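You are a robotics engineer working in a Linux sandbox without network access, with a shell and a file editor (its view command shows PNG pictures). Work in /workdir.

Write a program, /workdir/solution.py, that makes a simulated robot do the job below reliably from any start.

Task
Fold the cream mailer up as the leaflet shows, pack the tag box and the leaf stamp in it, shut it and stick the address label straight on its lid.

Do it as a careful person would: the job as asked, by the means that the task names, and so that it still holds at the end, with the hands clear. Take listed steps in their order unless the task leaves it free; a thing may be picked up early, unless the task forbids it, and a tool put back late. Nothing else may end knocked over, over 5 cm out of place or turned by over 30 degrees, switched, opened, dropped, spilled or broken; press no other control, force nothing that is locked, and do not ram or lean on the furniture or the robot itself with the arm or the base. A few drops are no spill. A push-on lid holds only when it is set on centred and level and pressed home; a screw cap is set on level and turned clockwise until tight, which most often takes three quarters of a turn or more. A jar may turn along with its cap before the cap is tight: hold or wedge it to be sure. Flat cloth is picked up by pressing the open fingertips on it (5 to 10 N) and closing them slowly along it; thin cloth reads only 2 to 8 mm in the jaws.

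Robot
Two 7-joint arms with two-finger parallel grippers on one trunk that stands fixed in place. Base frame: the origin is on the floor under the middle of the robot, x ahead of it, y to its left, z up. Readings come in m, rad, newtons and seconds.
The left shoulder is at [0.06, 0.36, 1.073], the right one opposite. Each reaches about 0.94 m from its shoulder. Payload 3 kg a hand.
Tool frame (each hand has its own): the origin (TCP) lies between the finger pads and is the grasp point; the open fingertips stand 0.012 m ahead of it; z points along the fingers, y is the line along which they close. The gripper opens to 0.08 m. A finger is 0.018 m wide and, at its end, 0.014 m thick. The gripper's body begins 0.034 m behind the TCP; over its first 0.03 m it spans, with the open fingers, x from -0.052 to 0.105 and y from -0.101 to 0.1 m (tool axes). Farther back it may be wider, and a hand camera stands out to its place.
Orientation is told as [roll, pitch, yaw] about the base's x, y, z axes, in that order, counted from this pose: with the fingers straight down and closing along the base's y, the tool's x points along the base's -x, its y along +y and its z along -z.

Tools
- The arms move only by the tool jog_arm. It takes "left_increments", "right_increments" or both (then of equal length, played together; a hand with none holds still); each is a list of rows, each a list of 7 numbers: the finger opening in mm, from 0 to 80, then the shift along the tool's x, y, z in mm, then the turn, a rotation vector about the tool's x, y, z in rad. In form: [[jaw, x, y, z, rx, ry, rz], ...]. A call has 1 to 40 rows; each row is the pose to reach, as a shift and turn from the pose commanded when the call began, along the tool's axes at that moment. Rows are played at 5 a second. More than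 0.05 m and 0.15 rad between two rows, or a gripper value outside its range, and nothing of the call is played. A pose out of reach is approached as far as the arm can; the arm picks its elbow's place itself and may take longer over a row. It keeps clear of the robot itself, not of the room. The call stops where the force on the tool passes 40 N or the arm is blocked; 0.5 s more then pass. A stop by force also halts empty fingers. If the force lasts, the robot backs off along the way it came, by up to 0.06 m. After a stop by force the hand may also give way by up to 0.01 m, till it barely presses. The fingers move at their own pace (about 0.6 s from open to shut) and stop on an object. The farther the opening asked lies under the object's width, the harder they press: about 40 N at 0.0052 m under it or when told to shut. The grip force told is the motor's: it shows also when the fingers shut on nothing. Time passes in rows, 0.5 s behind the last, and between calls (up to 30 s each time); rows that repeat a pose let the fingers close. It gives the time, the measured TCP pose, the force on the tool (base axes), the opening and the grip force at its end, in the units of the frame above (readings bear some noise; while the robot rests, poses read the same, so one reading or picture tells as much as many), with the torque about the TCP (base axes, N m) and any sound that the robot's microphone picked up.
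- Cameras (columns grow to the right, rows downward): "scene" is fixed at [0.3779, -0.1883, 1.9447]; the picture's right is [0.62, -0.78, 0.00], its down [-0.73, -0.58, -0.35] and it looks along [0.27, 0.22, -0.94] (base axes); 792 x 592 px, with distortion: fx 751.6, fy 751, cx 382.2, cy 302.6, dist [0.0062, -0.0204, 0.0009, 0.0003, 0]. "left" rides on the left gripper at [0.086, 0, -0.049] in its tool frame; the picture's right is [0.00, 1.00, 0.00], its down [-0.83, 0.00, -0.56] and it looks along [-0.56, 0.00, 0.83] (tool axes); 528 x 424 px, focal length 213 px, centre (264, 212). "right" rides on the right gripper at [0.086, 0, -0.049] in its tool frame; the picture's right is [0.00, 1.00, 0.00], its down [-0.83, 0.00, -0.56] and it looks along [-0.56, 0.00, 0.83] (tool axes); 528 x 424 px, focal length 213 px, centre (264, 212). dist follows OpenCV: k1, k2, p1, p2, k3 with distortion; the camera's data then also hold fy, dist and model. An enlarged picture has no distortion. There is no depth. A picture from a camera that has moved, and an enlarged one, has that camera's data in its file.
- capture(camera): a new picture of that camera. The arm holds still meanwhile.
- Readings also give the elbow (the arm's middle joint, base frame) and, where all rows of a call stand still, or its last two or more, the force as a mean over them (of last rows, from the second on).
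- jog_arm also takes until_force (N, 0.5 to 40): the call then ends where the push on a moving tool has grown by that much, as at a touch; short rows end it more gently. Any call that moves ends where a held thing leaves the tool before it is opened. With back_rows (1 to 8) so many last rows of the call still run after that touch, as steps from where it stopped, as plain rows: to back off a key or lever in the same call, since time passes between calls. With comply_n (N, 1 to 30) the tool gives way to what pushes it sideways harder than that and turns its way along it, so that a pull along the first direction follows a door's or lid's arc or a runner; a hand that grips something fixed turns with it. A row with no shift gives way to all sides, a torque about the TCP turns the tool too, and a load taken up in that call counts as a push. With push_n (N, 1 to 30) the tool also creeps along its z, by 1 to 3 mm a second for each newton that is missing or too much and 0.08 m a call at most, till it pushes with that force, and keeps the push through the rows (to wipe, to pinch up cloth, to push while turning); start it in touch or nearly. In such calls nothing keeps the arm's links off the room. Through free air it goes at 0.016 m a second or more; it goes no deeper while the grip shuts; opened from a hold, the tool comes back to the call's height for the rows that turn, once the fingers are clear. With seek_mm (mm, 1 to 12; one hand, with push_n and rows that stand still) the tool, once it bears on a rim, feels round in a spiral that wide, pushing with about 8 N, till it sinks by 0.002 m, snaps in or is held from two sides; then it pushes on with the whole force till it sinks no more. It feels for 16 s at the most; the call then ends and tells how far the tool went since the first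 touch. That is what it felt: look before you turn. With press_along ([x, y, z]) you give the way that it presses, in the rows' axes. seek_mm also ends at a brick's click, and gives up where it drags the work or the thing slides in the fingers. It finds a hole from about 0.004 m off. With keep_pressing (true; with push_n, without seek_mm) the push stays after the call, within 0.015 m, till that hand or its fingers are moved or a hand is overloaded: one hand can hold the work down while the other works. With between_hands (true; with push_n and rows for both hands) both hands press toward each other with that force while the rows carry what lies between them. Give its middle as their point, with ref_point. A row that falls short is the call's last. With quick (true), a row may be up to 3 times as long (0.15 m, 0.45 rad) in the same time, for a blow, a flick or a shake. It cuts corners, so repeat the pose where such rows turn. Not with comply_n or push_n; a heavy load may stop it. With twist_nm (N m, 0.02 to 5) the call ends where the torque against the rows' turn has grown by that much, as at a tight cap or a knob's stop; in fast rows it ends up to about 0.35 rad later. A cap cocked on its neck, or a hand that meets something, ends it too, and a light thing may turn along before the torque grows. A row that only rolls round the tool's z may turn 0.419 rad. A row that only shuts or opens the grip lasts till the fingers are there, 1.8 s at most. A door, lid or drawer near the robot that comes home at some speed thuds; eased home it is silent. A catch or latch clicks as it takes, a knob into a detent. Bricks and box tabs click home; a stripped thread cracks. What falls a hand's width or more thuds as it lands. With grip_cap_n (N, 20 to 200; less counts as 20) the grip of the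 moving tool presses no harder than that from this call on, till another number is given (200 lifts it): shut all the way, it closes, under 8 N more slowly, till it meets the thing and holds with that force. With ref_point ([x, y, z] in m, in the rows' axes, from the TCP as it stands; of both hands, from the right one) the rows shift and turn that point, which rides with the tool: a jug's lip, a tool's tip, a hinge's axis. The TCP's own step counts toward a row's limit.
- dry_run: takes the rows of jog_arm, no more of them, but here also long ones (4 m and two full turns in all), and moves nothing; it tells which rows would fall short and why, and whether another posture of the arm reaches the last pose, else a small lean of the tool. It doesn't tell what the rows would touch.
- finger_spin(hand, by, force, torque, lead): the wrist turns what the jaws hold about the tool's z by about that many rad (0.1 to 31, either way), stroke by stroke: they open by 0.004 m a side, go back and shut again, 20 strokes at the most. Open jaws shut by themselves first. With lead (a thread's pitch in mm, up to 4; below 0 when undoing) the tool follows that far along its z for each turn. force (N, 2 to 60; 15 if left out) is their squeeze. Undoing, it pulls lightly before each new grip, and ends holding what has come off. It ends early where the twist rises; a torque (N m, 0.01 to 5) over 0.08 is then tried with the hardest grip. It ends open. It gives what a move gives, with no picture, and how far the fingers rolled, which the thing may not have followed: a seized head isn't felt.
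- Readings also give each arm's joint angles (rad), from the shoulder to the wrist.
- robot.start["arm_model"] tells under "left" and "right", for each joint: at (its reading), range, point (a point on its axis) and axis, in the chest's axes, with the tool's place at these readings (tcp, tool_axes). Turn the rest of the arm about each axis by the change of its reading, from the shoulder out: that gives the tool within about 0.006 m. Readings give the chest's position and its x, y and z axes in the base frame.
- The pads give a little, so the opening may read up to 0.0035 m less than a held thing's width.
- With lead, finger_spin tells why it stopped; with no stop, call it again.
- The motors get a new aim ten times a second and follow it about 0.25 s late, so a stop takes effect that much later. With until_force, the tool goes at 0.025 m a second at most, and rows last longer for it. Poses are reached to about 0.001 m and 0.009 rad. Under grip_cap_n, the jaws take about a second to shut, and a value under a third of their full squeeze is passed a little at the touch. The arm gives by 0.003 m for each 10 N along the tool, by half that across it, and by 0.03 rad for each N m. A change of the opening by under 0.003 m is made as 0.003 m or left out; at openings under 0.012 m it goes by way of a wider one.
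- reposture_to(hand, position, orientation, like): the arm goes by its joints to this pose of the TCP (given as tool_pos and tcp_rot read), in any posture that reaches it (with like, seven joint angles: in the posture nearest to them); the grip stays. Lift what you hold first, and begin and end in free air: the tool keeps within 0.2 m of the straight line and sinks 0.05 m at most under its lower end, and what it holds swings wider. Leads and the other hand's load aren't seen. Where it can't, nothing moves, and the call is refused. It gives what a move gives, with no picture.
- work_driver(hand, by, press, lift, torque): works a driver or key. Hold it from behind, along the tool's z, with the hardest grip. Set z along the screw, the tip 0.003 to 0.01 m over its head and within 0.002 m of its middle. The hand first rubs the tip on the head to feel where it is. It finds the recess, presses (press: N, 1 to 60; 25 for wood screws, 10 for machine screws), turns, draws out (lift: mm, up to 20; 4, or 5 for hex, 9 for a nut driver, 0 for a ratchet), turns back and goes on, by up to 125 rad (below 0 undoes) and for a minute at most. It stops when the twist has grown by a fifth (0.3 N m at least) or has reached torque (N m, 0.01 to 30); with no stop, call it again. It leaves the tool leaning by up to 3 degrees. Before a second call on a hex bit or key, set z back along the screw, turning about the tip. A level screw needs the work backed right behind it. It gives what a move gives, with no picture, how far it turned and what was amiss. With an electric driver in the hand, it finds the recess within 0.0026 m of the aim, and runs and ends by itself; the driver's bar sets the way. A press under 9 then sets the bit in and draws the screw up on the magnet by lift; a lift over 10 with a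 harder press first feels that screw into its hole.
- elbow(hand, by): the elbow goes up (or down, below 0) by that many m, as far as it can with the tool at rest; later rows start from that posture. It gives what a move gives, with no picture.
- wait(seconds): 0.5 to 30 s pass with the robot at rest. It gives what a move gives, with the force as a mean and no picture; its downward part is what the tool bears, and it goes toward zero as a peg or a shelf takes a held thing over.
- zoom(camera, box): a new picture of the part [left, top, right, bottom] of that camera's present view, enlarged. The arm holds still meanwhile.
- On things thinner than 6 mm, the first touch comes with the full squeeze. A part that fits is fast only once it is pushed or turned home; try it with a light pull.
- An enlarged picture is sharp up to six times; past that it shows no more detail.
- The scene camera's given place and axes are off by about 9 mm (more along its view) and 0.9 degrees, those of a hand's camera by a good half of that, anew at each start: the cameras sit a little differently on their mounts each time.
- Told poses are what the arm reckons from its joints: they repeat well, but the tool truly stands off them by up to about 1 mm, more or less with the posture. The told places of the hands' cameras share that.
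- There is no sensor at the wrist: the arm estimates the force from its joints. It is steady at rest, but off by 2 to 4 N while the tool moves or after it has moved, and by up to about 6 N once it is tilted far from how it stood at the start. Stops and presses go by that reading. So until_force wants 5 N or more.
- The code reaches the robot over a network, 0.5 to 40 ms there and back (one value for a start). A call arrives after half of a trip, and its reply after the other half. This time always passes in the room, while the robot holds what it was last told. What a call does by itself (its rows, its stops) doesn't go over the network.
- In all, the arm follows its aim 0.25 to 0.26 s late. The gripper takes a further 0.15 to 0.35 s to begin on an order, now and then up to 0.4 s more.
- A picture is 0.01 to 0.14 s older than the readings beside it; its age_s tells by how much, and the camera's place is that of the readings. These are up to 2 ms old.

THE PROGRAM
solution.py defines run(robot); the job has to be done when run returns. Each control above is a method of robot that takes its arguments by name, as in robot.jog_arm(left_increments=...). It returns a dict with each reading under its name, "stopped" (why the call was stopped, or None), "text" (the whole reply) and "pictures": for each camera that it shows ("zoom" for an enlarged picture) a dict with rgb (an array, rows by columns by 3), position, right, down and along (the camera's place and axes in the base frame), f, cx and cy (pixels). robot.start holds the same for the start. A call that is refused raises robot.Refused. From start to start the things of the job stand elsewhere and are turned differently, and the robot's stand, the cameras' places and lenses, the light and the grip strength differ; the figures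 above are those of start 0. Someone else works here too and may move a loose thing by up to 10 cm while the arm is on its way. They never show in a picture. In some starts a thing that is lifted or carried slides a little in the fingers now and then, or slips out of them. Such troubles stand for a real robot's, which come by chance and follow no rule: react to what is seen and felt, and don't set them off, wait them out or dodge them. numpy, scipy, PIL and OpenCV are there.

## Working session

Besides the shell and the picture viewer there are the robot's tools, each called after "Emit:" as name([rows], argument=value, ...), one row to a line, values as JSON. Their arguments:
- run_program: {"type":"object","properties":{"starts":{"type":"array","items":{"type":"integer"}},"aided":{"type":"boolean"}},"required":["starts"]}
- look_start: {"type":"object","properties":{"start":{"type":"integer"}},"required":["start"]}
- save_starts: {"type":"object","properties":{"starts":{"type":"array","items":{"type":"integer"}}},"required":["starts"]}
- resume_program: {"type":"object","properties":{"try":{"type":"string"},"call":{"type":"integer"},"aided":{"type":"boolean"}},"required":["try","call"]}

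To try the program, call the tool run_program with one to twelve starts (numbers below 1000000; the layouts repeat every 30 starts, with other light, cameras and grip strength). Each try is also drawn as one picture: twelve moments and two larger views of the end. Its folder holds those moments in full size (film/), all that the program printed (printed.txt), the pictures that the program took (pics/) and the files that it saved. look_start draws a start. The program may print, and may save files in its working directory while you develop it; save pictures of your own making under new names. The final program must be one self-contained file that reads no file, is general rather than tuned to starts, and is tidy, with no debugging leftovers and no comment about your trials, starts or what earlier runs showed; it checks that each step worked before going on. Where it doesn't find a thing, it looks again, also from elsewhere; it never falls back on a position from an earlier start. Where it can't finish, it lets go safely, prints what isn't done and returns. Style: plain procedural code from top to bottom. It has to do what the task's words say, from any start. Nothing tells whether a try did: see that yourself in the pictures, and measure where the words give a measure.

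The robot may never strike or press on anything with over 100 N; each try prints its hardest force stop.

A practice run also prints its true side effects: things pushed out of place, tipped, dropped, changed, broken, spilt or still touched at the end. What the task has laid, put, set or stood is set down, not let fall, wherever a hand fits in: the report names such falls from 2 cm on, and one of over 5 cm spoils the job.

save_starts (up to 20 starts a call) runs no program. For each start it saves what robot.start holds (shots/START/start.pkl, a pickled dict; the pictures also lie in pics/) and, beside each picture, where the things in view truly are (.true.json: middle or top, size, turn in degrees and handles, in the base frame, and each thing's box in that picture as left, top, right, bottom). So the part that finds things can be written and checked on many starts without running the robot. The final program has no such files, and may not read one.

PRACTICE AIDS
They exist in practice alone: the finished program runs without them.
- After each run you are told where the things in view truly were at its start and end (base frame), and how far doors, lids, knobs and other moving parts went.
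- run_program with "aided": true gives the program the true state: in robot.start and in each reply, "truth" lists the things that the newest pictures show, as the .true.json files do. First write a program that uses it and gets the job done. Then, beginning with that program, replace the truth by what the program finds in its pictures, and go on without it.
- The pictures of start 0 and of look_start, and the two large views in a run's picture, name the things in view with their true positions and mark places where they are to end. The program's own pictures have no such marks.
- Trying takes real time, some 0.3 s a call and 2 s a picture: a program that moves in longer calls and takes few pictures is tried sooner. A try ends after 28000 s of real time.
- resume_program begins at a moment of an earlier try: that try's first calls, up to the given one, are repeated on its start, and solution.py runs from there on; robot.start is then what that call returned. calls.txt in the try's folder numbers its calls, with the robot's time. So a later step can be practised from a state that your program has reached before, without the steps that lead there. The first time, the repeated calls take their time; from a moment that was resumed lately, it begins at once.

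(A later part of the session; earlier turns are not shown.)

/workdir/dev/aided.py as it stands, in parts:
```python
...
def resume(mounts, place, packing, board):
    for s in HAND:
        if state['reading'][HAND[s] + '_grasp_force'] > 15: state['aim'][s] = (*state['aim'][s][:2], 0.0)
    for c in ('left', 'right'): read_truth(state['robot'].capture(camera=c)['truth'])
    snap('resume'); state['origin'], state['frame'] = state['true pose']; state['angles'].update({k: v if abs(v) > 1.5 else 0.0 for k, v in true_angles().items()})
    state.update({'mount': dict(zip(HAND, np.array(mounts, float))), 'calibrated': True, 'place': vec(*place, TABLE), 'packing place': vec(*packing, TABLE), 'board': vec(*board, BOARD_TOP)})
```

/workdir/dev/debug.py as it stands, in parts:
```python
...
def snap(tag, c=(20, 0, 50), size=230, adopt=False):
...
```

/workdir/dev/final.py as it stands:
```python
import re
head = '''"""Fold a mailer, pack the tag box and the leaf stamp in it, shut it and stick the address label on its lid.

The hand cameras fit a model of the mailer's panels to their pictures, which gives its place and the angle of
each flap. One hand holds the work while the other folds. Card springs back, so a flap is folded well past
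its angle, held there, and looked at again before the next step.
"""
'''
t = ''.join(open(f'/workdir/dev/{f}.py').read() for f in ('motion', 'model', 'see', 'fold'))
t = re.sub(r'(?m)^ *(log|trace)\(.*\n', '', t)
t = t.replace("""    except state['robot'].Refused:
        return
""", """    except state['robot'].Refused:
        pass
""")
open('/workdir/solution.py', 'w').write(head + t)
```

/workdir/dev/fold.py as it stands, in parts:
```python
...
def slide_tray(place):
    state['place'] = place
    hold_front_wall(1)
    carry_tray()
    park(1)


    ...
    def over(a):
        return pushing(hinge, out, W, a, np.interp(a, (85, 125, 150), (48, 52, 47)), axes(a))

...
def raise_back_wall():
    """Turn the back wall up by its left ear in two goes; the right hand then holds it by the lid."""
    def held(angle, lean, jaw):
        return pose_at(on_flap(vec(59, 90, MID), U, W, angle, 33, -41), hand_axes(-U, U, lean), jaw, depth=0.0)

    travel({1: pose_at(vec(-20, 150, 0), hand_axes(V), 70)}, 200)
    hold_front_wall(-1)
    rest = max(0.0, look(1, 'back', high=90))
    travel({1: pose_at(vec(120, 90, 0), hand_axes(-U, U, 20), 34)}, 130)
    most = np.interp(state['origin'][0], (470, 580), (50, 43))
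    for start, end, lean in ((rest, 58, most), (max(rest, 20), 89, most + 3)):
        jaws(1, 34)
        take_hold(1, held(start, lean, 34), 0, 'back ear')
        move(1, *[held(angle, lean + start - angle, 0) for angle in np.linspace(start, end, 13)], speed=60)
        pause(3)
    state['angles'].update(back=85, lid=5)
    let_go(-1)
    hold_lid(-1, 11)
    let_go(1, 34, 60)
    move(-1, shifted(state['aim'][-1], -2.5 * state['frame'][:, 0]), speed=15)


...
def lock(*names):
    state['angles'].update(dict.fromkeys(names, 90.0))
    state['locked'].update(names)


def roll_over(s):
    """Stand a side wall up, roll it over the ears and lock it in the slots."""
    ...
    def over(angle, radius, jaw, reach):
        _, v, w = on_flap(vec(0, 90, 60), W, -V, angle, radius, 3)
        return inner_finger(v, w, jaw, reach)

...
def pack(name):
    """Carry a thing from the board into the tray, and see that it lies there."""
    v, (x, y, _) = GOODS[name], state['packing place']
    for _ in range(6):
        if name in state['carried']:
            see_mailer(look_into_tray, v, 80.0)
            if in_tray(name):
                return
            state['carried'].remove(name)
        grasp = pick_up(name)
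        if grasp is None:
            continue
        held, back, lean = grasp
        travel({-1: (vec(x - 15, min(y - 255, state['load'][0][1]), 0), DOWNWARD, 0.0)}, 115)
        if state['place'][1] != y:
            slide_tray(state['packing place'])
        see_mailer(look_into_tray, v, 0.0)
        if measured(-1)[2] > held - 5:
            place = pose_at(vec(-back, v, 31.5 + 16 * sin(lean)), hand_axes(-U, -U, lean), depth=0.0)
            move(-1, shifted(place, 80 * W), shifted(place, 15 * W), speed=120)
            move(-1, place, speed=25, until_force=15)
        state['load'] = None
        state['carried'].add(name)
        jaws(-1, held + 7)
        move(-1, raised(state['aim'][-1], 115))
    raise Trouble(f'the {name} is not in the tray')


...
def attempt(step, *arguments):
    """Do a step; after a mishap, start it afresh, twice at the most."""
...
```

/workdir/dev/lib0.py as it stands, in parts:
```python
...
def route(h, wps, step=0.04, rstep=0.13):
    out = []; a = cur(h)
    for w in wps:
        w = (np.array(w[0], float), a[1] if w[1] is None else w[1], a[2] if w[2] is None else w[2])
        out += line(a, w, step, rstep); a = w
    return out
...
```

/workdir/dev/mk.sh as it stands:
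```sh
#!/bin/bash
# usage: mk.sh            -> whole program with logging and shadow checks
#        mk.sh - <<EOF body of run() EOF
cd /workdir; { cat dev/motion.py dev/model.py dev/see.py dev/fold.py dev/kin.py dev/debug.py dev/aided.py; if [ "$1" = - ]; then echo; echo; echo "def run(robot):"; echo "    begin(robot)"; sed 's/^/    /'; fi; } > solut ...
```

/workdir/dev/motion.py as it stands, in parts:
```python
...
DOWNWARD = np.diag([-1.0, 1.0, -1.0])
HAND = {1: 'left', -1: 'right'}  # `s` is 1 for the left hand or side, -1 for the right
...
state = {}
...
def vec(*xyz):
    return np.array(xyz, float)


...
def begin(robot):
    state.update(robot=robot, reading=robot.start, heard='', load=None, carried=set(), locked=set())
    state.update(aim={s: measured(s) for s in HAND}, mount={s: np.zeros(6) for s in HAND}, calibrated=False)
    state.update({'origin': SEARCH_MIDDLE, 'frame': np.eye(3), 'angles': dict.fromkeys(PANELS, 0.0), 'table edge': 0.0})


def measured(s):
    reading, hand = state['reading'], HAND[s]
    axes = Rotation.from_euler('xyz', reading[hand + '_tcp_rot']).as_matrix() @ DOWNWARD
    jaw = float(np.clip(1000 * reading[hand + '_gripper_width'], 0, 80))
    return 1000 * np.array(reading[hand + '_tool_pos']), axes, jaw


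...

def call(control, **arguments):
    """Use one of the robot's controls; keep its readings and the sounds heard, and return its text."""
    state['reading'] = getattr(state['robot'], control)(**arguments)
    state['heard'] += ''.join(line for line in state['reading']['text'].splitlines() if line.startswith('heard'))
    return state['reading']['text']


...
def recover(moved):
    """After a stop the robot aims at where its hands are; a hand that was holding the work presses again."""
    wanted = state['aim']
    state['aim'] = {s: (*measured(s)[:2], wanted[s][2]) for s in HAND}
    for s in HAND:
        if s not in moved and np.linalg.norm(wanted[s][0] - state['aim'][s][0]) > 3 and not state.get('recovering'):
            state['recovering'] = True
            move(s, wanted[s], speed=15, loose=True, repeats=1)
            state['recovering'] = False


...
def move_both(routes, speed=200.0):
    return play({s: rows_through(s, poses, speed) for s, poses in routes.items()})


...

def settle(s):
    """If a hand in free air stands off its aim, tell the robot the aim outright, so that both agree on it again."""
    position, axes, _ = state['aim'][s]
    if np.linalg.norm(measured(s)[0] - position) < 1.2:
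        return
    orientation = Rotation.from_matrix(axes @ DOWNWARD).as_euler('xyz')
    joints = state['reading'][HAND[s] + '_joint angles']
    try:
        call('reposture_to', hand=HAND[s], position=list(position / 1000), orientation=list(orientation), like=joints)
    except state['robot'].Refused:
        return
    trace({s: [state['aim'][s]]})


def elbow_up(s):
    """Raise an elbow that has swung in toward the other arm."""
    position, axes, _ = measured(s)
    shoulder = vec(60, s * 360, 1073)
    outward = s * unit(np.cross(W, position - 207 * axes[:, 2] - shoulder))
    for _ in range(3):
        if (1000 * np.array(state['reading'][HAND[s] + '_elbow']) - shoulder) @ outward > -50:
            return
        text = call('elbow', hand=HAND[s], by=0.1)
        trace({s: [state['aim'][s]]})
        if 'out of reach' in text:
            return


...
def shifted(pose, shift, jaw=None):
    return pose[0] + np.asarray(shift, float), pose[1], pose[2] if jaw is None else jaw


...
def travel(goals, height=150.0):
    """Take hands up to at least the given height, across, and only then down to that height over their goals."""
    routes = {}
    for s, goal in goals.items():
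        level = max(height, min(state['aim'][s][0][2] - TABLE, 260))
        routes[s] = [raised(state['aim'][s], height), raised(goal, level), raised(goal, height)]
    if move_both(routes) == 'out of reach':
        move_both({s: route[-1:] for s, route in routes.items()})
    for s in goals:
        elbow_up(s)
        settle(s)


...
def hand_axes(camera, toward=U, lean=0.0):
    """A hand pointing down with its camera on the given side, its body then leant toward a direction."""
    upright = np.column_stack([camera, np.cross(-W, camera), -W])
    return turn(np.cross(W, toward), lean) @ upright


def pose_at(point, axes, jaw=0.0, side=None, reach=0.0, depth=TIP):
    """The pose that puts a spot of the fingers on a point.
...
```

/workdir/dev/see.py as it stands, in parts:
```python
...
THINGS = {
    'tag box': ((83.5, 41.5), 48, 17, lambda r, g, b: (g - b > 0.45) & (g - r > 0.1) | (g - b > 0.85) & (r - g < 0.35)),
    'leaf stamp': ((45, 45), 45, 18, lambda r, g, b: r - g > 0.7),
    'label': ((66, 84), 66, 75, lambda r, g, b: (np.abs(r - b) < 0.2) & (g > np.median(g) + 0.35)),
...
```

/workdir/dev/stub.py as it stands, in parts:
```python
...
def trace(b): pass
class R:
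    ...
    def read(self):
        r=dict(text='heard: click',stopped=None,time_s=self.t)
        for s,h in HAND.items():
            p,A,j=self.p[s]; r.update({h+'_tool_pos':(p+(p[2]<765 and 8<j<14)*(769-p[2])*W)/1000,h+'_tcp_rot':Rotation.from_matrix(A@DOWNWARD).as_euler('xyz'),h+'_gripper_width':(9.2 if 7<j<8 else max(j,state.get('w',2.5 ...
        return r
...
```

```bash
cd /workdir && for r in 063_start136 063_start138 067_start359 063_start121 063_start143 067_start343 057_start106 057_start97 063_start126; do a=$(grep -A1 "== raise the back" runs/$r/log.txt | tail -1 | awk '{print substr($1,2)}'); echo "## $r $a $(grep 'find#' runs/$r/log.txt | tail -1 | cut -c24-45)"; awk -v a=$a '{t=substr($1,2)+0; if (t>=a-3 && t<=a+48 && $2!=last) printf "%d %s | ", t-a, $2; last=$2}' runs/$r/arms.txt; echo; done;  for r in 067_start343 063_start144 067_start329; do a=$(grep -A1 "== stand the front" runs/$r/log.txt | tail -1 | awk '{print substr($1,2)}'); echo "## FRONT $r $a"; awk -v a=$a '{t=substr($1,2)+0; if (t>=a+25 && t<=a+95 && $2!=last) printf "%d %s | ", t-a, $2; last=$2}' runs/$r/arms.txt; echo; done
```

```text
## 063_start136 373  [526.1 258.7] -0.0 [-
0 sw17/-0.4,0.8,-1.4 | 8 sw27/-0.5,1.3,0.2 | 11 sw29/-0.4,1.8,0.2 | 15 sw14/-1.0,0.2,0.7 | 23 sw29/-0.4,1.8,0.2 | 28 sw3/-1.9,-0.0,1.6 | 43 sw3/-1.8,-0.0,1.6 | 44 sw3/-1.2,-0.0,1.0 | 46 sw5/-0.2,0.6,-0.1 | 
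## 063_start138 399  [520.2 248.3] 1.9 [-0
0 sw21/-0.5,0.8,-1.3 | 9 sw27/-0.5,1.3,0.3 | 11 sw30/-0.4,1.7,0.3 | 16 sw13/-1.0,0.2,0.8 | 23 sw30/-0.4,1.8,0.3 | 28 sw3/-1.9,-0.0,1.7 | 40 sw2/-1.9,-0.0,1.7 | 43 sw2/-1.8,-0.0,1.7 | 44 sw1/-1.3,-0.0,1.2 | 46 sw0/-0.0,0.6,-0.1 | 
## 067_start359 464  [524.7 250.3] -0.1 [-
0 sw14/-0.4,0.7,-1.4 | 8 sw26/-0.4,1.3,0.3 | 11 sw29/-0.4,1.7,0.2 | 15 sw13/-1.0,0.2,0.7 | 23 sw29/-0.4,1.8,0.2 | 28 sw2/-1.8,-0.0,1.6 | 42 sw3/-1.9,-0.0,1.7 | 42 sw2/-1.2,-0.0,1.0 | 45 sw2/-0.1,0.6,-0.1 | 48 sw27/-0.1,0.5,-0.3 | 
## 063_start121 444  [521.  231.4] -2.4 [-
0 sw48/-1.0,1.1,-1.0 | 8 sw38/-0.7,1.4,0.4 | 11 sw41/-0.6,1.8,0.3 | 15 sw26/-1.3,0.4,0.9 | 22 sw39/-0.5,1.8,0.3 | 27 sw20/-1.8,0.2,1.4 | 32 sw21/-1.8,0.2,1.4 | 33 sw20/-1.8,0.2,1.4 | 41 sw21/-1.8,0.2,1.4 | 42 sw14/-1.5,0.1,1.1 | 44 sw17/-0.5,0.6,0.2 | 47 sw40/-0.5,0.6,-0.0 | 
## 063_start143 556  [522.5 160.4] 2.5 [ 0
0 sw30/-0.7,0.9,-1.0 | 9 sw30/-0.5,1.3,0.5 | 11 sw34/-0.4,1.7,0.4 | 16 sw15/-1.1,0.3,1.0 | 23 sw34/-0.4,1.8,0.4 | 27 sw8/-1.7,0.1,1.7 | 42 sw5/-1.3,0.1,1.4 | 43 sw5/-1.4,0.1,1.4 | 45 sw1/-0.0,0.6,0.1 | 48 sw20/0.3,0.4,-0.5 | 
## 067_start343 433  [510.5 294. ] -2.5 [0
0 sw39/-0.9,1.0,-1.2 | 9 sw33/-0.6,1.3,0.3 | 11 sw44/-0.7,1.8,0.3 | 16 sw34/-1.4,0.5,0.8 | 23 sw44/-0.7,1.9,0.3 | 28 sw30/-1.8,0.3,1.2 | 33 sw29/-1.8,0.3,1.2 | 43 sw22/-1.5,0.2,1.0 | 45 sw29/-0.8,0.7,0.3 | 48 sw48/-0.7,0.7,-0.0 | 
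## 057_start106 358 4 [545.6 278.8] 0.3 [ 
0 sw7/-0.2,0.7,-1.6 | 8 sw-43/0.7,1.4,-0.4 | 10 sw-19/0.3,1.3,-0.2 | 12 sw-34/0.5,1.8,-0.3 | 14 sw-22/0.3,1.7,-0.2 | 18 sw-23/1.2,0.3,-0.9 | 22 sw-23/1.2,0.4,-0.9 | 25 sw-45/0.6,1.9,-0.4 | 28 sw-22/0.3,1.8,-0.2 | 31 sw-22/1.8,0.2,-1.4 | 36 sw-22/1.8,0.3,-1.4 | 45 sw-22/1.8,0.2,-1.4 | 46 sw-17/1.6,0.2,-1.2 | 48 sw-20/0.6,0.7,-0.6 | 
## 057_start97 400  [575.8 232. ] -2.5 [ 
0 sw9/-0.2,0.7,-1.5 | 9 sw22/-0.4,1.4,0.2 | 12 sw23/-0.3,1.8,0.1 | 16 sw10/-0.8,0.2,0.6 | 23 sw24/-0.3,1.9,0.2 | 28 sw-10/-1.1,-0.2,1.1 | 43 sw-9/-1.1,-0.2,1.1 | 44 sw-1/-1.1,-0.1,1.0 | 46 sw8/-0.2,0.6,0.1 | 
## 063_start126 374  [528.3 146.5] -2.9 [ 
0 sw16/-0.4,0.7,-1.2 | 8 sw27/-0.4,1.3,0.4 | 11 sw30/-0.3,1.8,0.3 | 15 sw12/-1.0,0.3,0.9 | 22 sw30/-0.3,1.8,0.3 | 27 sw2/-1.6,0.0,1.6 | 43 sw3/-1.3,0.1,1.3 | 45 sw2/-0.1,0.6,0.1 | 48 sw19/0.3,0.4,-0.5 | 
## FRONT 067_start343 290
30 sw1/-0.4,0.1,-1.2 | 32 sw-7/0.3,0.4,-1.7 | 42 sw27/0.9,-0.6,-0.8 | 48 sw1/0.1,-0.6,-0.0 | 65 sw-0/0.2,-0.2,-0.1 | 69 sw35/-1.0,0.7,-1.0 | 78 sw58/-0.8,0.8,-1.4 | 80 sw56/-0.9,0.6,-1.3 | 90 sw56/-0.9,0.7,-1.3 | 
## FRONT 063_start144 230
28 sw6/-0.6,0.2,-0.9 | 30 sw-1/0.0,0.4,-1.4 | 32 sw-1/0.1,0.4,-1.4 | 34 sw-1/0.0,0.4,-1.4 | 36 sw-1/0.1,0.4,-1.4 | 39 sw-4/-1.7,-0.1,1.8 | 45 sw10/-2.1,0.2,2.1 | 62 sw6/-1.2,0.1,1.3 | 65 sw8/-0.3,0.5,-1.3 | 74 sw34/-0.2,0.5,-1.6 | 75 sw35/-0.2,0.4,-1.6 | 
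## FRONT 067_start329 298
29 sw5/-0.5,0.2,-0.9 | 31 sw-0/0.0,0.4,-1.3 | 42 sw-15/-1.2,-0.2,1.4 | 48 sw-33/-1.0,-0.5,1.4 | 50 sw-35/-0.9,-0.5,1.4 | 67 sw0/-0.9,0.0,1.1 | 71 sw2/-0.1,0.5,-1.4 | 81 sw8/0.6,0.7,-2.2 | 82 sw14/0.6,0.5,-2.2 | 
```

```bash
cd /workdir && cp dev/motion.py dev/motion_067.py && cp dev/fold.py dev/fold_067.py && cp dev/see.py dev/see_067.py && python3 - <<'E'
p='dev/motion.py'; t=open(p).read()
def rep(a,b):
    global t
    assert t.count(a)==1,(t.count(a),a); t=t.replace(a,b)
rep('''def call(control, **arguments):''','''def joints(s):
    return state['reading'][HAND[s] + '_joint angles']


def call(control, **arguments):''')
rep('''    """After a stop the robot aims at where its hands are; a hand that was holding the work presses again."""
    wanted = state['aim']
    state['aim'] = {s: (*measured(s)[:2], wanted[s][2]) for s in HAND}
''','''    """A hand that fell short aims at where it is, and after a stop both do; one that was holding the work presses again."""
    wanted = state['aim']
    state['aim'] = wanted | {s: (*measured(s)[:2], wanted[s][2]) for s in (HAND if state['reading']['stopped'] else moved)}
''')
a=t.index('def settle(s):'); b=t.index('def elbow_up(s):')
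t=t[:a]+'''def reposture(s, pose, like):
    orientation = Rotation.from_matrix(pose[1] @ DOWNWARD).as_euler('xyz')
    try:
        call('reposture_to', hand=HAND[s], position=list(pose[0] / 1000), orientation=list(orientation), like=like)
    except state['robot'].Refused:
        return
    state['aim'][s] = (*pose[:2], state['aim'][s][2])
    trace({s: [state['aim'][s]]})


def settle(s):
    """If a hand in free air stands off its aim, tell the robot the aim outright, so that both agree on it again."""
    if np.linalg.norm(measured(s)[0] - state['aim'][s][0]) >= 1.2:
        reposture(s, state['aim'][s], joints(s))


def unwind_wrist(s):
    """If a wrist has gone over to its far side, swing it back, out beside the mailer."""
    if abs(joints(s)[4]) > 1.5:
        reposture(s, pose_at(vec(-90, s * 260, 280), hand_axes(-U)), state['home'][s])


def untwist_forearm(s):
    """Raise the elbow till the forearm is not twisted; the wrist can then straighten without going over."""
    for _ in range(8):
        if abs(joints(s)[4]) < 0.12 or 'out of reach' in call('elbow', hand=HAND[s], by=0.012):
            return
        trace({s: [state['aim'][s]]})


'''+t[b:]
rep('''    if move_both(routes) == 'out of reach':
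        move_both({s: route[-1:] for s, route in routes.items()})
''','''    if move_both(routes) == 'out of reach':
        for s in goals:
            unwind_wrist(s)
        move_both({s: route[-1:] for s, route in routes.items()})
''')
rep('''    state.update(aim={s: measured(s) for s in HAND}, mount={s: np.zeros(6) for s in HAND}, calibrated=False)
''','''    state.update(aim={s: measured(s) for s in HAND}, home={s: joints(s) for s in HAND})
    state.update(mount={s: np.zeros(6) for s in HAND}, calibrated=False)
''')
open(p,'w').write(t)
p='dev/fold.py'; t=open(p).read()
rep('''    travel({1: pose_at(vec(120, 90, 0), hand_axes(-U, U, 20), 34)}, 130)
''','''    travel({1: pose_at(vec(120, 90, 0), hand_axes(-U, U, 20), 34)}, 130)
    untwist_forearm(1)
''')
open(p,'w').write(t)
p='dev/see.py'; t=open(p).read()
rep("(g - b > 0.45) & (g - r > 0.1) | (g - b > 0.85) & (r - g < 0.35)","(g - b > 0.35) & (g - r > 0.05) | (g - b > 0.8) & (r - g < 0.3)")
rep("r - g > 0.7)","r - g > 0.5)")
open(p,'w').write(t)
E
grep -h "elbow" runs/067_start321/calls.txt | head -3; cat dev/stub.py | head -48
dev/mk.sh - <<'E'
state['arm_log'] = True
state['home'] = {1: [0.119, -0.108, 0.093, 2.361, 0.012, 0.888, 0.202], -1: [-0.737, -0.332, -0.005, 2.548, -0.002, 0.925, -0.74]}
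if state['reading']['time_s'] < 600:
    resume([[-0.6,-6.5,-0.9,0.3,-0.2,-0.2],[-1.5,4.6,9.0,0.1,-0.4,-0.2]],(584,240),(584,200),(705,-133))
    state['aim'][-1] = shifted(state['aim'][-1], vec(-3.3, 0, -10.6))
    roll_over(1)
    snap('after')
else:
    resume([[3.7,-1.1,3.0,0,0.1,-0.1],[3.2,-1.1,-5.3,-0.4,-0.6,-0.1]],(525,135),(525,135),(642,-222))
    state['packing place'] = state['place'] = state['origin'].copy()
    lock('front','back',*[(p,s) for p in ('outer','top','inner','front ear','back ear') for s in HAND])
    state['carried'].add('leaf stamp')
    attempt(pack, 'leaf stamp')
    snap('after')
E
```

```text
62 82.3 s elbow
71 95.5 s elbow
277 445.7 s elbow

import sys, os
for f in ('motion','model','see','fold'): exec(open(f'/workdir/dev/{f}.py').read())
log=print; ROWS=[]
def trace(b): pass
class R:
    class Refused(Exception): pass
    def __init__(self):
        self.p={1:(vec(535,257,1010),DOWNWARD,80.),-1:(vec(370,-640,1020),DOWNWARD,80.)}; self.t=0; self.start=self.read()
    def read(self):
        r=dict(text='heard: click',stopped=None,time_s=self.t)
        for s,h in HAND.items():
            p,A,j=self.p[s]; r.update({h+'_tool_pos':(p+(p[2]<765 and 8<j<14)*(769-p[2])*W)/1000,h+'_tcp_rot':Rotation.from_matrix(A@DOWNWARD).as_euler('xyz'),h+'_gripper_width':(9.2 if 7<j<8 else max(j,state.get('w',2.5)))/1000,h+'_ft_force':[0,0,0],h+'_joint angles':[0]*7,h+'_grasp_force':0,h+'_elbow':[.1,s*.36,1.4]})
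        return r
    def jog_arm(self,**k):
        n=0
        for s,h in HAND.items():
            rows=k.get(h+'_increments')
            if rows:
                a=np.array(rows); n=len(a); assert n<=40 and (a[:,0]>=0).all() and (a[:,0]<=80).all(),a[:,0]
                assert np.linalg.norm(np.diff(np.vstack([np.zeros(3),a[:,1:4]]),axis=0),axis=1).max()<50
                p,A,j=self.p[s]; self.p[s]=p+A@a[-1,1:4],A@Rotation.from_rotvec(a[-1,4:]).as_matrix(),a[-1,0]
        self.t+=.5+.2*n; ROWS.append({h:np.round(v,3).tolist() if isinstance(v,list) else v for h,v in k.items()}); return self.read()
    def wait(self,seconds): self.t+=seconds; return self.read()
    def elbow(self,**k): return self.read()
    def reposture_to(self,**k): return self.read()
sys.path.insert(0,'/workdir/dev'); from looks import looks
PIC=looks('053_start2')[39]['picture']
def take_view(s): return as_view(s,PIC)
seen={}
def look(s,*names,low=0,high=115):
    names=names[:1]
    state['view']=take_view(s)
    for n in names:
        k=seen[n]=seen.get(n,0)+1; seq={'back ear':[0,43,92],'inner':[0,42],'front':[0,21,87],'front ear':[0,90],'back':[0],'tuck':[0,70],'wing':[0,93],'lid':[0,91,91]}[n if isinstance(n,str) else n[0]]
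        state['angles'][n]=seq[min(k,len(seq))-1]
    return state['angles'][names[0]] if names else None
def find_mailer(*a):
    if 'place' in state: state['n']=state.get('n',0)+1; state.update(origin=state['place']+(state['n']<2)*vec(30,20,0),frame=np.eye(3))
    return True
def refine_mailer(*a,**k): return 1
def fit_rectangle(view,size,centre,turned,*a): return centre,turned,1.
def colour_patch(view,name,middle,extent): state['w']={'tag box':48,'leaf stamp':45}.get(name,2.5) if extent[0]>100 else 2.5; return None if name=='leaf stamp' and 'lid' in seen else middle
def find_table_edge(v): return 400
r=R(); _a=attempt
def attempt(*a): _a(*a); print('   t',round(r.t))
run(r); regain(); print('ok')
import hashlib; print(len(ROWS), hashlib.md5(repr(ROWS).replace('-0.0,','0.0,').replace('-0.0]','0.0]').encode()).hexdigest())
```

Emit:
resume_program(try="066_start329", call=251, aided=true)

```text
start 329: the program ran to its end; ended at 552 s after 40 calls; force stops 0; side effects: order box lid is still touched; order box right dust is still touched; picture: runs/070_start329/film.png
truly, at the start (base frame, m): cream mailer middle [0.652, 0.299, 0.741], turned -60.0 degrees; tag box middle [0.614, -0.077, 0.757], turned -4.0 degrees; cream mailer inside top [0.656, 0.301, 0.743], turned -60.0 degrees; leaf stamp middle [0.607, -0.176, 0.758], turned -90.0 degrees; address label middle [0.741, -0.136, 0.824], turned -94.0 degrees; label feeder middle [0.791, -0.139, 0.786], turned -94.0 degrees; brown project board middle [0.705, -0.133, 0.744], turned -94.0 degrees; cream mailer left front ear middle [0.519, 0.357, 0.741], turned to -0.0 degrees (shut 90.0, open 0.0); cream mailer front wall middle [0.576, 0.255, 0.741], turned to 0.0 degrees (shut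 90.0, open 0.0); cream mailer left outer wall middle [0.591, 0.406, 0.741], turned to -0.0 degrees (shut 90.0, open 0.0); cream mailer left wall top middle [0.575, 0.435, 0.741], turned to 0.0 degrees (shut 90.0, open 0.0); cream mailer left inner wall middle [0.559, 0.463, 0.741], turned to 0.0 degrees (shut 90.0, open 0.0); cream mailer right inner wall middle [0.746, 0.136, 0.741], turned to 0.0 degrees (shut 90.0, open 0.0); cream mailer right front ear middle [0.635, 0.155, 0.741], turned to -0.0 degrees (shut 90.0, open 0.0); cream mailer right wall top middle [0.73, 0.164, 0.741], turned to 0.0 degrees (shut 90.0, open 0.0); cream mailer left back ear middle [0.67, 0.444, 0.741], turned to 0.0 degrees (shut 90.0, open 0.0)
truly, at the end (base frame, m): cream mailer middle [0.584, 0.251, 0.744], turned -91.0 degrees; cream mailer inside top [0.588, 0.251, 0.746], turned -91.0 degrees; leaf stamp middle [0.607, -0.176, 0.758], turned -90.0 degrees; address label middle [0.741, -0.136, 0.824], turned -94.0 degrees; cream mailer right lid wing middle [0.647, 0.145, 0.859], turned to -1.8 degrees (shut 90.0, open 0.0); cream mailer left lid wing middle [0.65, 0.352, 0.86], turned to 0.2 degrees (shut 90.0, open 0.0); cream mailer left wall top middle [0.588, 0.34, 0.804], turned to 89.9 degrees (shut 90.0, open 0.0); cream mailer lid middle [0.648, 0.249, 0.858], turned to 7.5 degrees (shut 90.0, open 0.0); cream mailer tuck flap middle [0.647, 0.248, 0.941], turned to -1.1 degrees (shut 90.0, open 0.0); cream mailer left inner wall middle [0.586, 0.337, 0.775], turned to 89.4 degrees (shut 90.0, open 0.0); cream mailer left outer wall middle [0.587, 0.344, 0.775], turned to 89.5 degrees (shut 90.0, open 0.0); cream mailer left front ear middle [0.553, 0.341, 0.775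], turned to 89.5 degrees (shut 90.0, open 0.0); cream mailer left back ear middle [0.621, 0.34, 0.774], turned to 89.5 degrees (shut 90.0, open 0.0); cream mailer right back ear middle [0.618, 0.161, 0.772], turned to 91.7 degrees (shut 90.0, open 0.0); cream mailer back wall middle [0.646, 0.249, 0.772], turned to 85.8 degrees (shut 90.0, open 0.0); cream mailer front wall middle [0.525, 0.251, 0.776], turned to 88.0 degrees (shut 90.0, open 0.0)
truly, parts that move: cream mailer left front ear turns from 90 (shut) to 0 (open) degrees: -0 at the start, -0 to 90.6 on the way, 89.5 at the end; cream mailer front wall turns from 90 (shut) to 0 (open) degrees: 0 at the start, 0 to 88 on the way, 88 at the end; cream mailer left outer wall turns from 90 (shut) to 0 (open) degrees: -0 at the start, -0 to 90.5 on the way, 89.5 at the end; cream mailer left wall top turns from 90 (shut) to 0 (open) degrees: 0 at the start, -2.1 to 91.1 on the way, 89.9 at the end; cream mailer left inner wall turns from 90 (shut) to 0 (open) degrees: 0 at the start, 0 to 129.7 on the way, 89.4 at the end; cream mailer right inner wall turns from 90 (shut) to 0 (open) degrees: 0 at the start, 0 to 39.9 on the way, 39.9 at the end; cream mailer right front ear turns from 90 (shut) to 0 (open) degrees: -0 at the start, -0 to 91.7 on the way, 91.2 at the end; cream mailer right wall top turns from 90 (shut) to 0 (open) degrees: 0 at the start, 0 to 0.3 on the way, 0.3 at the end
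```

Emit:
resume_program(try="066_start321", call=361, aided=true)

```text
start 321: the program ran to its end; ended at 782 s after 87 calls; force stops 0; side effects: none; picture: runs/071_start321/film.png
truly, at the start (base frame, m): cream mailer middle [0.585, 0.201, 0.741], turned -90.0 degrees; tag box middle [0.548, -0.168, 0.757], turned -2.0 degrees; cream mailer inside top [0.589, 0.201, 0.743], turned -90.0 degrees; leaf stamp middle [0.545, -0.268, 0.758], turned -88.0 degrees; address label middle [0.678, -0.222, 0.824], turned -92.0 degrees; label feeder middle [0.728, -0.224, 0.786], turned -92.0 degrees; brown project board middle [0.642, -0.221, 0.744], turned -92.0 degrees; cream mailer front wall middle [0.497, 0.201, 0.741], turned to 0.0 degrees (shut 90.0, open 0.0); cream mailer left front ear middle [0.498, 0.317, 0.741], turned to -0.0 degrees (shut 90.0, open 0.0); cream mailer left outer wall middle [0.585, 0.324, 0.741], turned to -0.0 degrees (shut 90.0, open 0.0); cream mailer right front ear middle [0.498, 0.085, 0.741], turned to -0.0 degrees (shut 90.0, open 0.0); cream mailer left wall top middle [0.585, 0.357, 0.741], turned to 0.0 degrees (shut 90.0, open 0.0); cream mailer left inner wall middle [0.585, 0.389, 0.741], turned to 0.0 degrees (shut 90.0, open 0.0); cream mailer right outer wall middle [0.586, 0.078, 0.741], turned to -0.0 degrees (shut 90.0, open 0.0); cream mailer back wall middle [0.674, 0.201, 0.741], turned to -0.0 degrees (shut 90.0, open 0.0); cream mailer left back ear middle [0.672, 0.317, 0.741], turned to 0.0 degrees (shut 90.0, open 0.0)
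truly, at the end (base frame, m): cream mailer middle [0.524, 0.136, 0.741], turned -90.0 degrees; tag box middle [0.525, 0.162, 0.751], turned -1.0 degrees; cream mailer inside top [0.528, 0.136, 0.743], turned -90.0 degrees; leaf stamp middle [0.524, 0.105, 0.752], turned -90.0 degrees; address label middle [0.678, -0.222, 0.824], turned -92.0 degrees; cream mailer tuck flap middle [0.583, 0.136, 0.941], turned to 0.0 degrees (shut 90.0, open 0.0); cream mailer lid middle [0.583, 0.136, 0.858], turned to 0.6 degrees (shut 90.0, open 0.0); cream mailer right lid wing middle [0.583, 0.032, 0.859], turned to -0.4 degrees (shut 90.0, open 0.0); cream mailer right wall top middle [0.524, 0.045, 0.801], turned to 87.8 degrees (shut 90.0, open 0.0); cream mailer front wall middle [0.465, 0.135, 0.771], turned to 90.2 degrees (shut 90.0, open 0.0); cream mailer right inner wall middle [0.524, 0.049, 0.772], turned to 91.5 degrees (shut 90.0, open 0.0); cream mailer right outer wall middle [0.524, 0.042, 0.771], turned to 89.5 degrees (shut 90.0, open 0.0); cream mailer right front ear middle [0.491, 0.045, 0.77], turned to 89.5 degrees (shut 90.0, open 0.0); cream mailer right back ear middle [0.557, 0.045, 0.77], turned to 89.5 degrees (shut 90.0, open 0.0); cream mailer back wall middle [0.583, 0.136, 0.771], turned to 89.6 degrees (shut 90.0, open 0.0); cream mailer left wall top middle [0.524, 0.226, 0.801], turned to 88.0 degrees (shut 90.0, open 0.0)
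truly, parts that move: cream mailer front wall turns from 90 (shut) to 0 (open) degrees: 0 at the start, 0 to 90.3 on the way, 90.2 at the end; cream mailer left front ear turns from 90 (shut) to 0 (open) degrees: -0 at the start, -0 to 89.5 on the way, 89.5 at the end; cream mailer left outer wall turns from 90 (shut) to 0 (open) degrees: -0 at the start, -0 to 89.5 on the way, 89.5 at the end; cream mailer right front ear turns from 90 (shut) to 0 (open) degrees: -0 at the start, -0 to 89.5 on the way, 89.5 at the end; cream mailer left wall top turns from 90 (shut) to 0 (open) degrees: 0 at the start, 0 to 88.2 on the way, 88 at the end; cream mailer left inner wall turns from 90 (shut) to 0 (open) degrees: 0 at the start, 0 to 91.3 on the way, 91.3 at the end; cream mailer right outer wall turns from 90 (shut) to 0 (open) degrees: -0 at the start, -0 to 89.5 on the way, 89.5 at the end; cream mailer back wall turns from 90 (shut) to 0 (open) degrees: -0 at the start, -0 to 89.6 on the way, 89.6 at the end
```

```bash
cd /workdir; head -12 runs/070_start329/log.txt | cut -c1-260; tail -4 runs/070_start329/log.txt | cut -c1-200; echo; cut -c1-110 runs/071_start321/log.txt | sed 's/ sw.*//' | head -80 | tr '\n' ';'
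```

```text
# resume d[27.  7.] dyaw 1.0 z1 tilt 0 B=88 F=87 Lbe=90 Lfe=91 Li=40 Rbe=92 lid=4
  t495 L[ -7  90 159] e[ 23.2 -60.3  -1.1] ea23.7 j69.6 (rF[ 4  1 16]) sw-30/-1.9,-0.6,2.1 sw36/0.3,0.4,-1.5 arms274(3.9,3.9) left hand out of reach, approached as far as the arm can: row 3 (row 3: joint 6, 7 at its end (1 is at the shoulder); short by 0.021 m
  t499 L[-90 260 292] j69.6 (rF[ 4  1 16]) sw5/-0.1,0.9,-0.2 sw36/0.3,0.4,-1.5 arms478(3.9,3.9)
  t500 L[-30 150 160] j69.6 (rF[ 4  1 16]) sw-2/0.1,0.6,-0.1 sw36/0.3,0.4,-1.5 arms326(3.9,3.9)
look#0 l share 0.87  err[ 0.3 -1.  -0.1] 
  t503 L[ -6 179  46] j69.6 (rF[ 4  2 16]) sw-2/0.7,0.8,-0.9 sw36/0.3,0.4,-1.5 arms397(1.9,3.9)
  t505 L[ -6 178  46] j2.6 (rF[ 4  2 17]) sw-2/0.7,0.8,-0.9 sw36/0.3,0.4,-1.5 arms396(1.9,3.9)
  t509 L[ -6  90 114] j2.6 (rF[ 3  0 18]) sw-10/-0.0,0.5,0.1 sw36/0.4,0.4,-1.5 arms238(3.5,3.9)
# hold d[-2.3  1. ] dyaw 1.1 z3 tilt 1 B=84 F=86 Lbe=90 Lfe=90 Li=17 Lo=85 Lt=-2 Rbe=92 lid=6
  t515 L[ -6  90 114] j60.2 (rF[ 4  1 17]) sw-10/-0.0,0.5,0.1 sw36/0.3,0.4,-1.5 arms239(3.5,3.9)
  t517 L[ -7 134 147] j70.3 (rF[ 4  2 17]) sw-6/0.2,0.6,-0.2 sw36/0.3,0.4,-1.5 arms306(3.9,3.9)
  t518 L[ -6 227  94] j70.3 (rF[ 2  2 18]) sw-10/0.3,0.5,-0.5 sw36/0.3,0.4,-1.5 arms387(1.9,3.9)
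  t548 L[-4 90 27] e[ 2.3 -0.4 15. ] F[-6  1 31] j12.6 (rF[ 0  5 17]) sw-8/0.4,0.4,-0.3 sw36/0.3,0.4,-1.5 arms261(3.1,3.9)
# hold d[-2.3  1. ] dyaw 0.1 z0 tilt 0 B=86 F=88 Lbe=90 Lfe=90 Li=89 Lo=90 Lt=91 Rbe=92 Rwg=-3 lid=5
  t552 L[ -6  90 147] j59.6 (rF[ 1  2 16]) sw-6/0.2,0.6,-0.1 sw36/0.3,0.4,-1.5 arms263(3.9,3.9)
# after d[-3.2 -0.1] dyaw 1.1 z3 tilt 2 B=86 F=88 Lbe=90 Lfe=90 Li=89 Lo=90 Lt=90 Rbe=92 Rwg=-2 lid=8

# resume d[ -36. -105.] dyaw 0.0 z0 tilt 0 B=89 F=90 Lt=88 Rbe=90 Rfe=90 Ri=91 Ro=90 Rt=88;  t678 R[-15 -30 162] j79.8;look#0 r share 0.87  err[ 0.4 -0.9  0.3] ;  t683 R[ 142 -358  254] j79.8;  t684 R[ 141 -357  248] j79.8;  t685 R[ 213 -358  253] e[-0.1 -0.5 -1.5] j79.8;  t686 R[ 213 -358  254] j79.8;  t686 R[ 213 -358  249] j79.8;  t689 R[  60 -201  255] j79.8;  t690 R[  60 -201  249] j79.8;  t692 L[-59  86 120] j41.8;  t693 L[-59  61  52] j41.8;  t695 L[-59  62  52] j2.9;  t697 L[-59 172  52] j2.9;  t698 L[-60  61  52] j27.8;  t699 L[-60  89 106] j27.8;  t701 L[-50 270 212] j60.0;  t703 R[  48 -245  254] j79.8;  t704 R[  48 -245  149] j79.8;thing#4 leaf stamp [510.1   1.7 758. ] -0.8 share 0.97 [ 0.1 -1.3  9. ] -91.0;  t707 R[ -14 -243   71] j70.8;  t710 R[ -14 -243   21] j70.8;  t712 R[ -14 -242   21] j44.1;  t713 R[ -15 -321  116] e[ 0.4 43.   0.6] j26.1;  t716 L[-60  85 120] j41.8;  t717 L[-59  61  52] j41.8;  t718 L[-59  61  52] j2.9;  t720 L[-59 -47  52] j2.9;  t722 L[-59  62  52] j27.8;  t722 L[-59  88 105] j27.8;  t725 L[-50 270 212] j60.0;  t727 R[-16 -30 162];look#5 r share 0.87  err[ 1.  -0.5  0.4] ;  t730 R[-16 -32 162] j51.0;  t730 R[-16 -32 162] j51.0;  t732 R[-15 -31 162] j80.0;look#6 r share 0.87  err[ 0.8 -0.8  0.4] ;  t736 R[ 142 -360  255] j80.0;  t737 R[ 142 -360  248] j80.0;  t740 L[-59  86 120] j41.8;  t741 L[-59  62  52] j41.8;  t742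 L[-60  61  52] j2.9;  t744 L[-59 121  52] j2.9;  t745 L[-59  61  52] j27.8;  t746 L[-59  88 106] j27.8;  t748 L[-50 270 212] j60.0;  t750 R[  50 -245  255] j80.0;  t752 R[  50 -246  149] j80.0;thing#8 leaf stamp [510.1 -35.4 758. ] -0.6 share 0.97 [ 1.1 -0.4  9. ] -91.0;  t755 R[ -14 -231   71] j71.1;  t757 R[ -14 -231   21] j71.1;  t759 R[ -14 -231   21] j44.1;  t761 R[ -15 -316  115] j44.1;  t763 L[-60  86 119] j41.8;  t764 L[-59  61  52] j41.8;  t766 L[-60  61  52] j2.9;  t767 L[-59   1  52] j2.9;  t769 L[-59  61  52] j27.8;  t770 L[-59  89 106] j27.8;  t772 L[-50 271 212] j60.0;  t774 R[-16 -30 162] j44.1;look#9 r share 0.91  err[ 0.1 -0.6  0.5] ;  t777 R[  0 -30  47] j44.1;  t778 R[  0 -30  32] j44.1;  t779 R[  0 -30  32] j51.3;  t780 R[ -1 -30 115] j51.3;  t781 R[-16 -31 162] j80.0;look#10 r share 0.88  err[ 0.4 -1.3  0.4] ;# after d[-0.4  1.3] dyaw -0.4 z0 tilt 0 B=90 F=90 Lt=88 Rbe=90 Rfe=90 Ri=92 Ro=90 Rt=88;
```

```bash
cd /workdir
python3 dev/stub.py | tail -3
```

```text
   t 727
ok
361 f7d81c369f4744bff8fb43f3cb79b21d
```

```bash
cd /workdir && python3 - <<'E'
p='dev/fold.py'; t=open(p).read()
a='''        if state['place'][1] != y:
            slide_tray(state['packing place'])
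'''
b='''        if measured(-1)[2] < held - 5:
            state['load'] = None
            continue
        if state['place'][1] != y:
            slide_tray(state['packing place'])
'''
assert t.count(a)==1; t=t.replace(a,b); open(p,'w').write(t)
E
python3 dev/stub.py | tail -2; python3 dev/final.py && cp solution.py v/solution_072.py && dev/mk.sh
```

```text
ok
361 f7d81c369f4744bff8fb43f3cb79b21d
```

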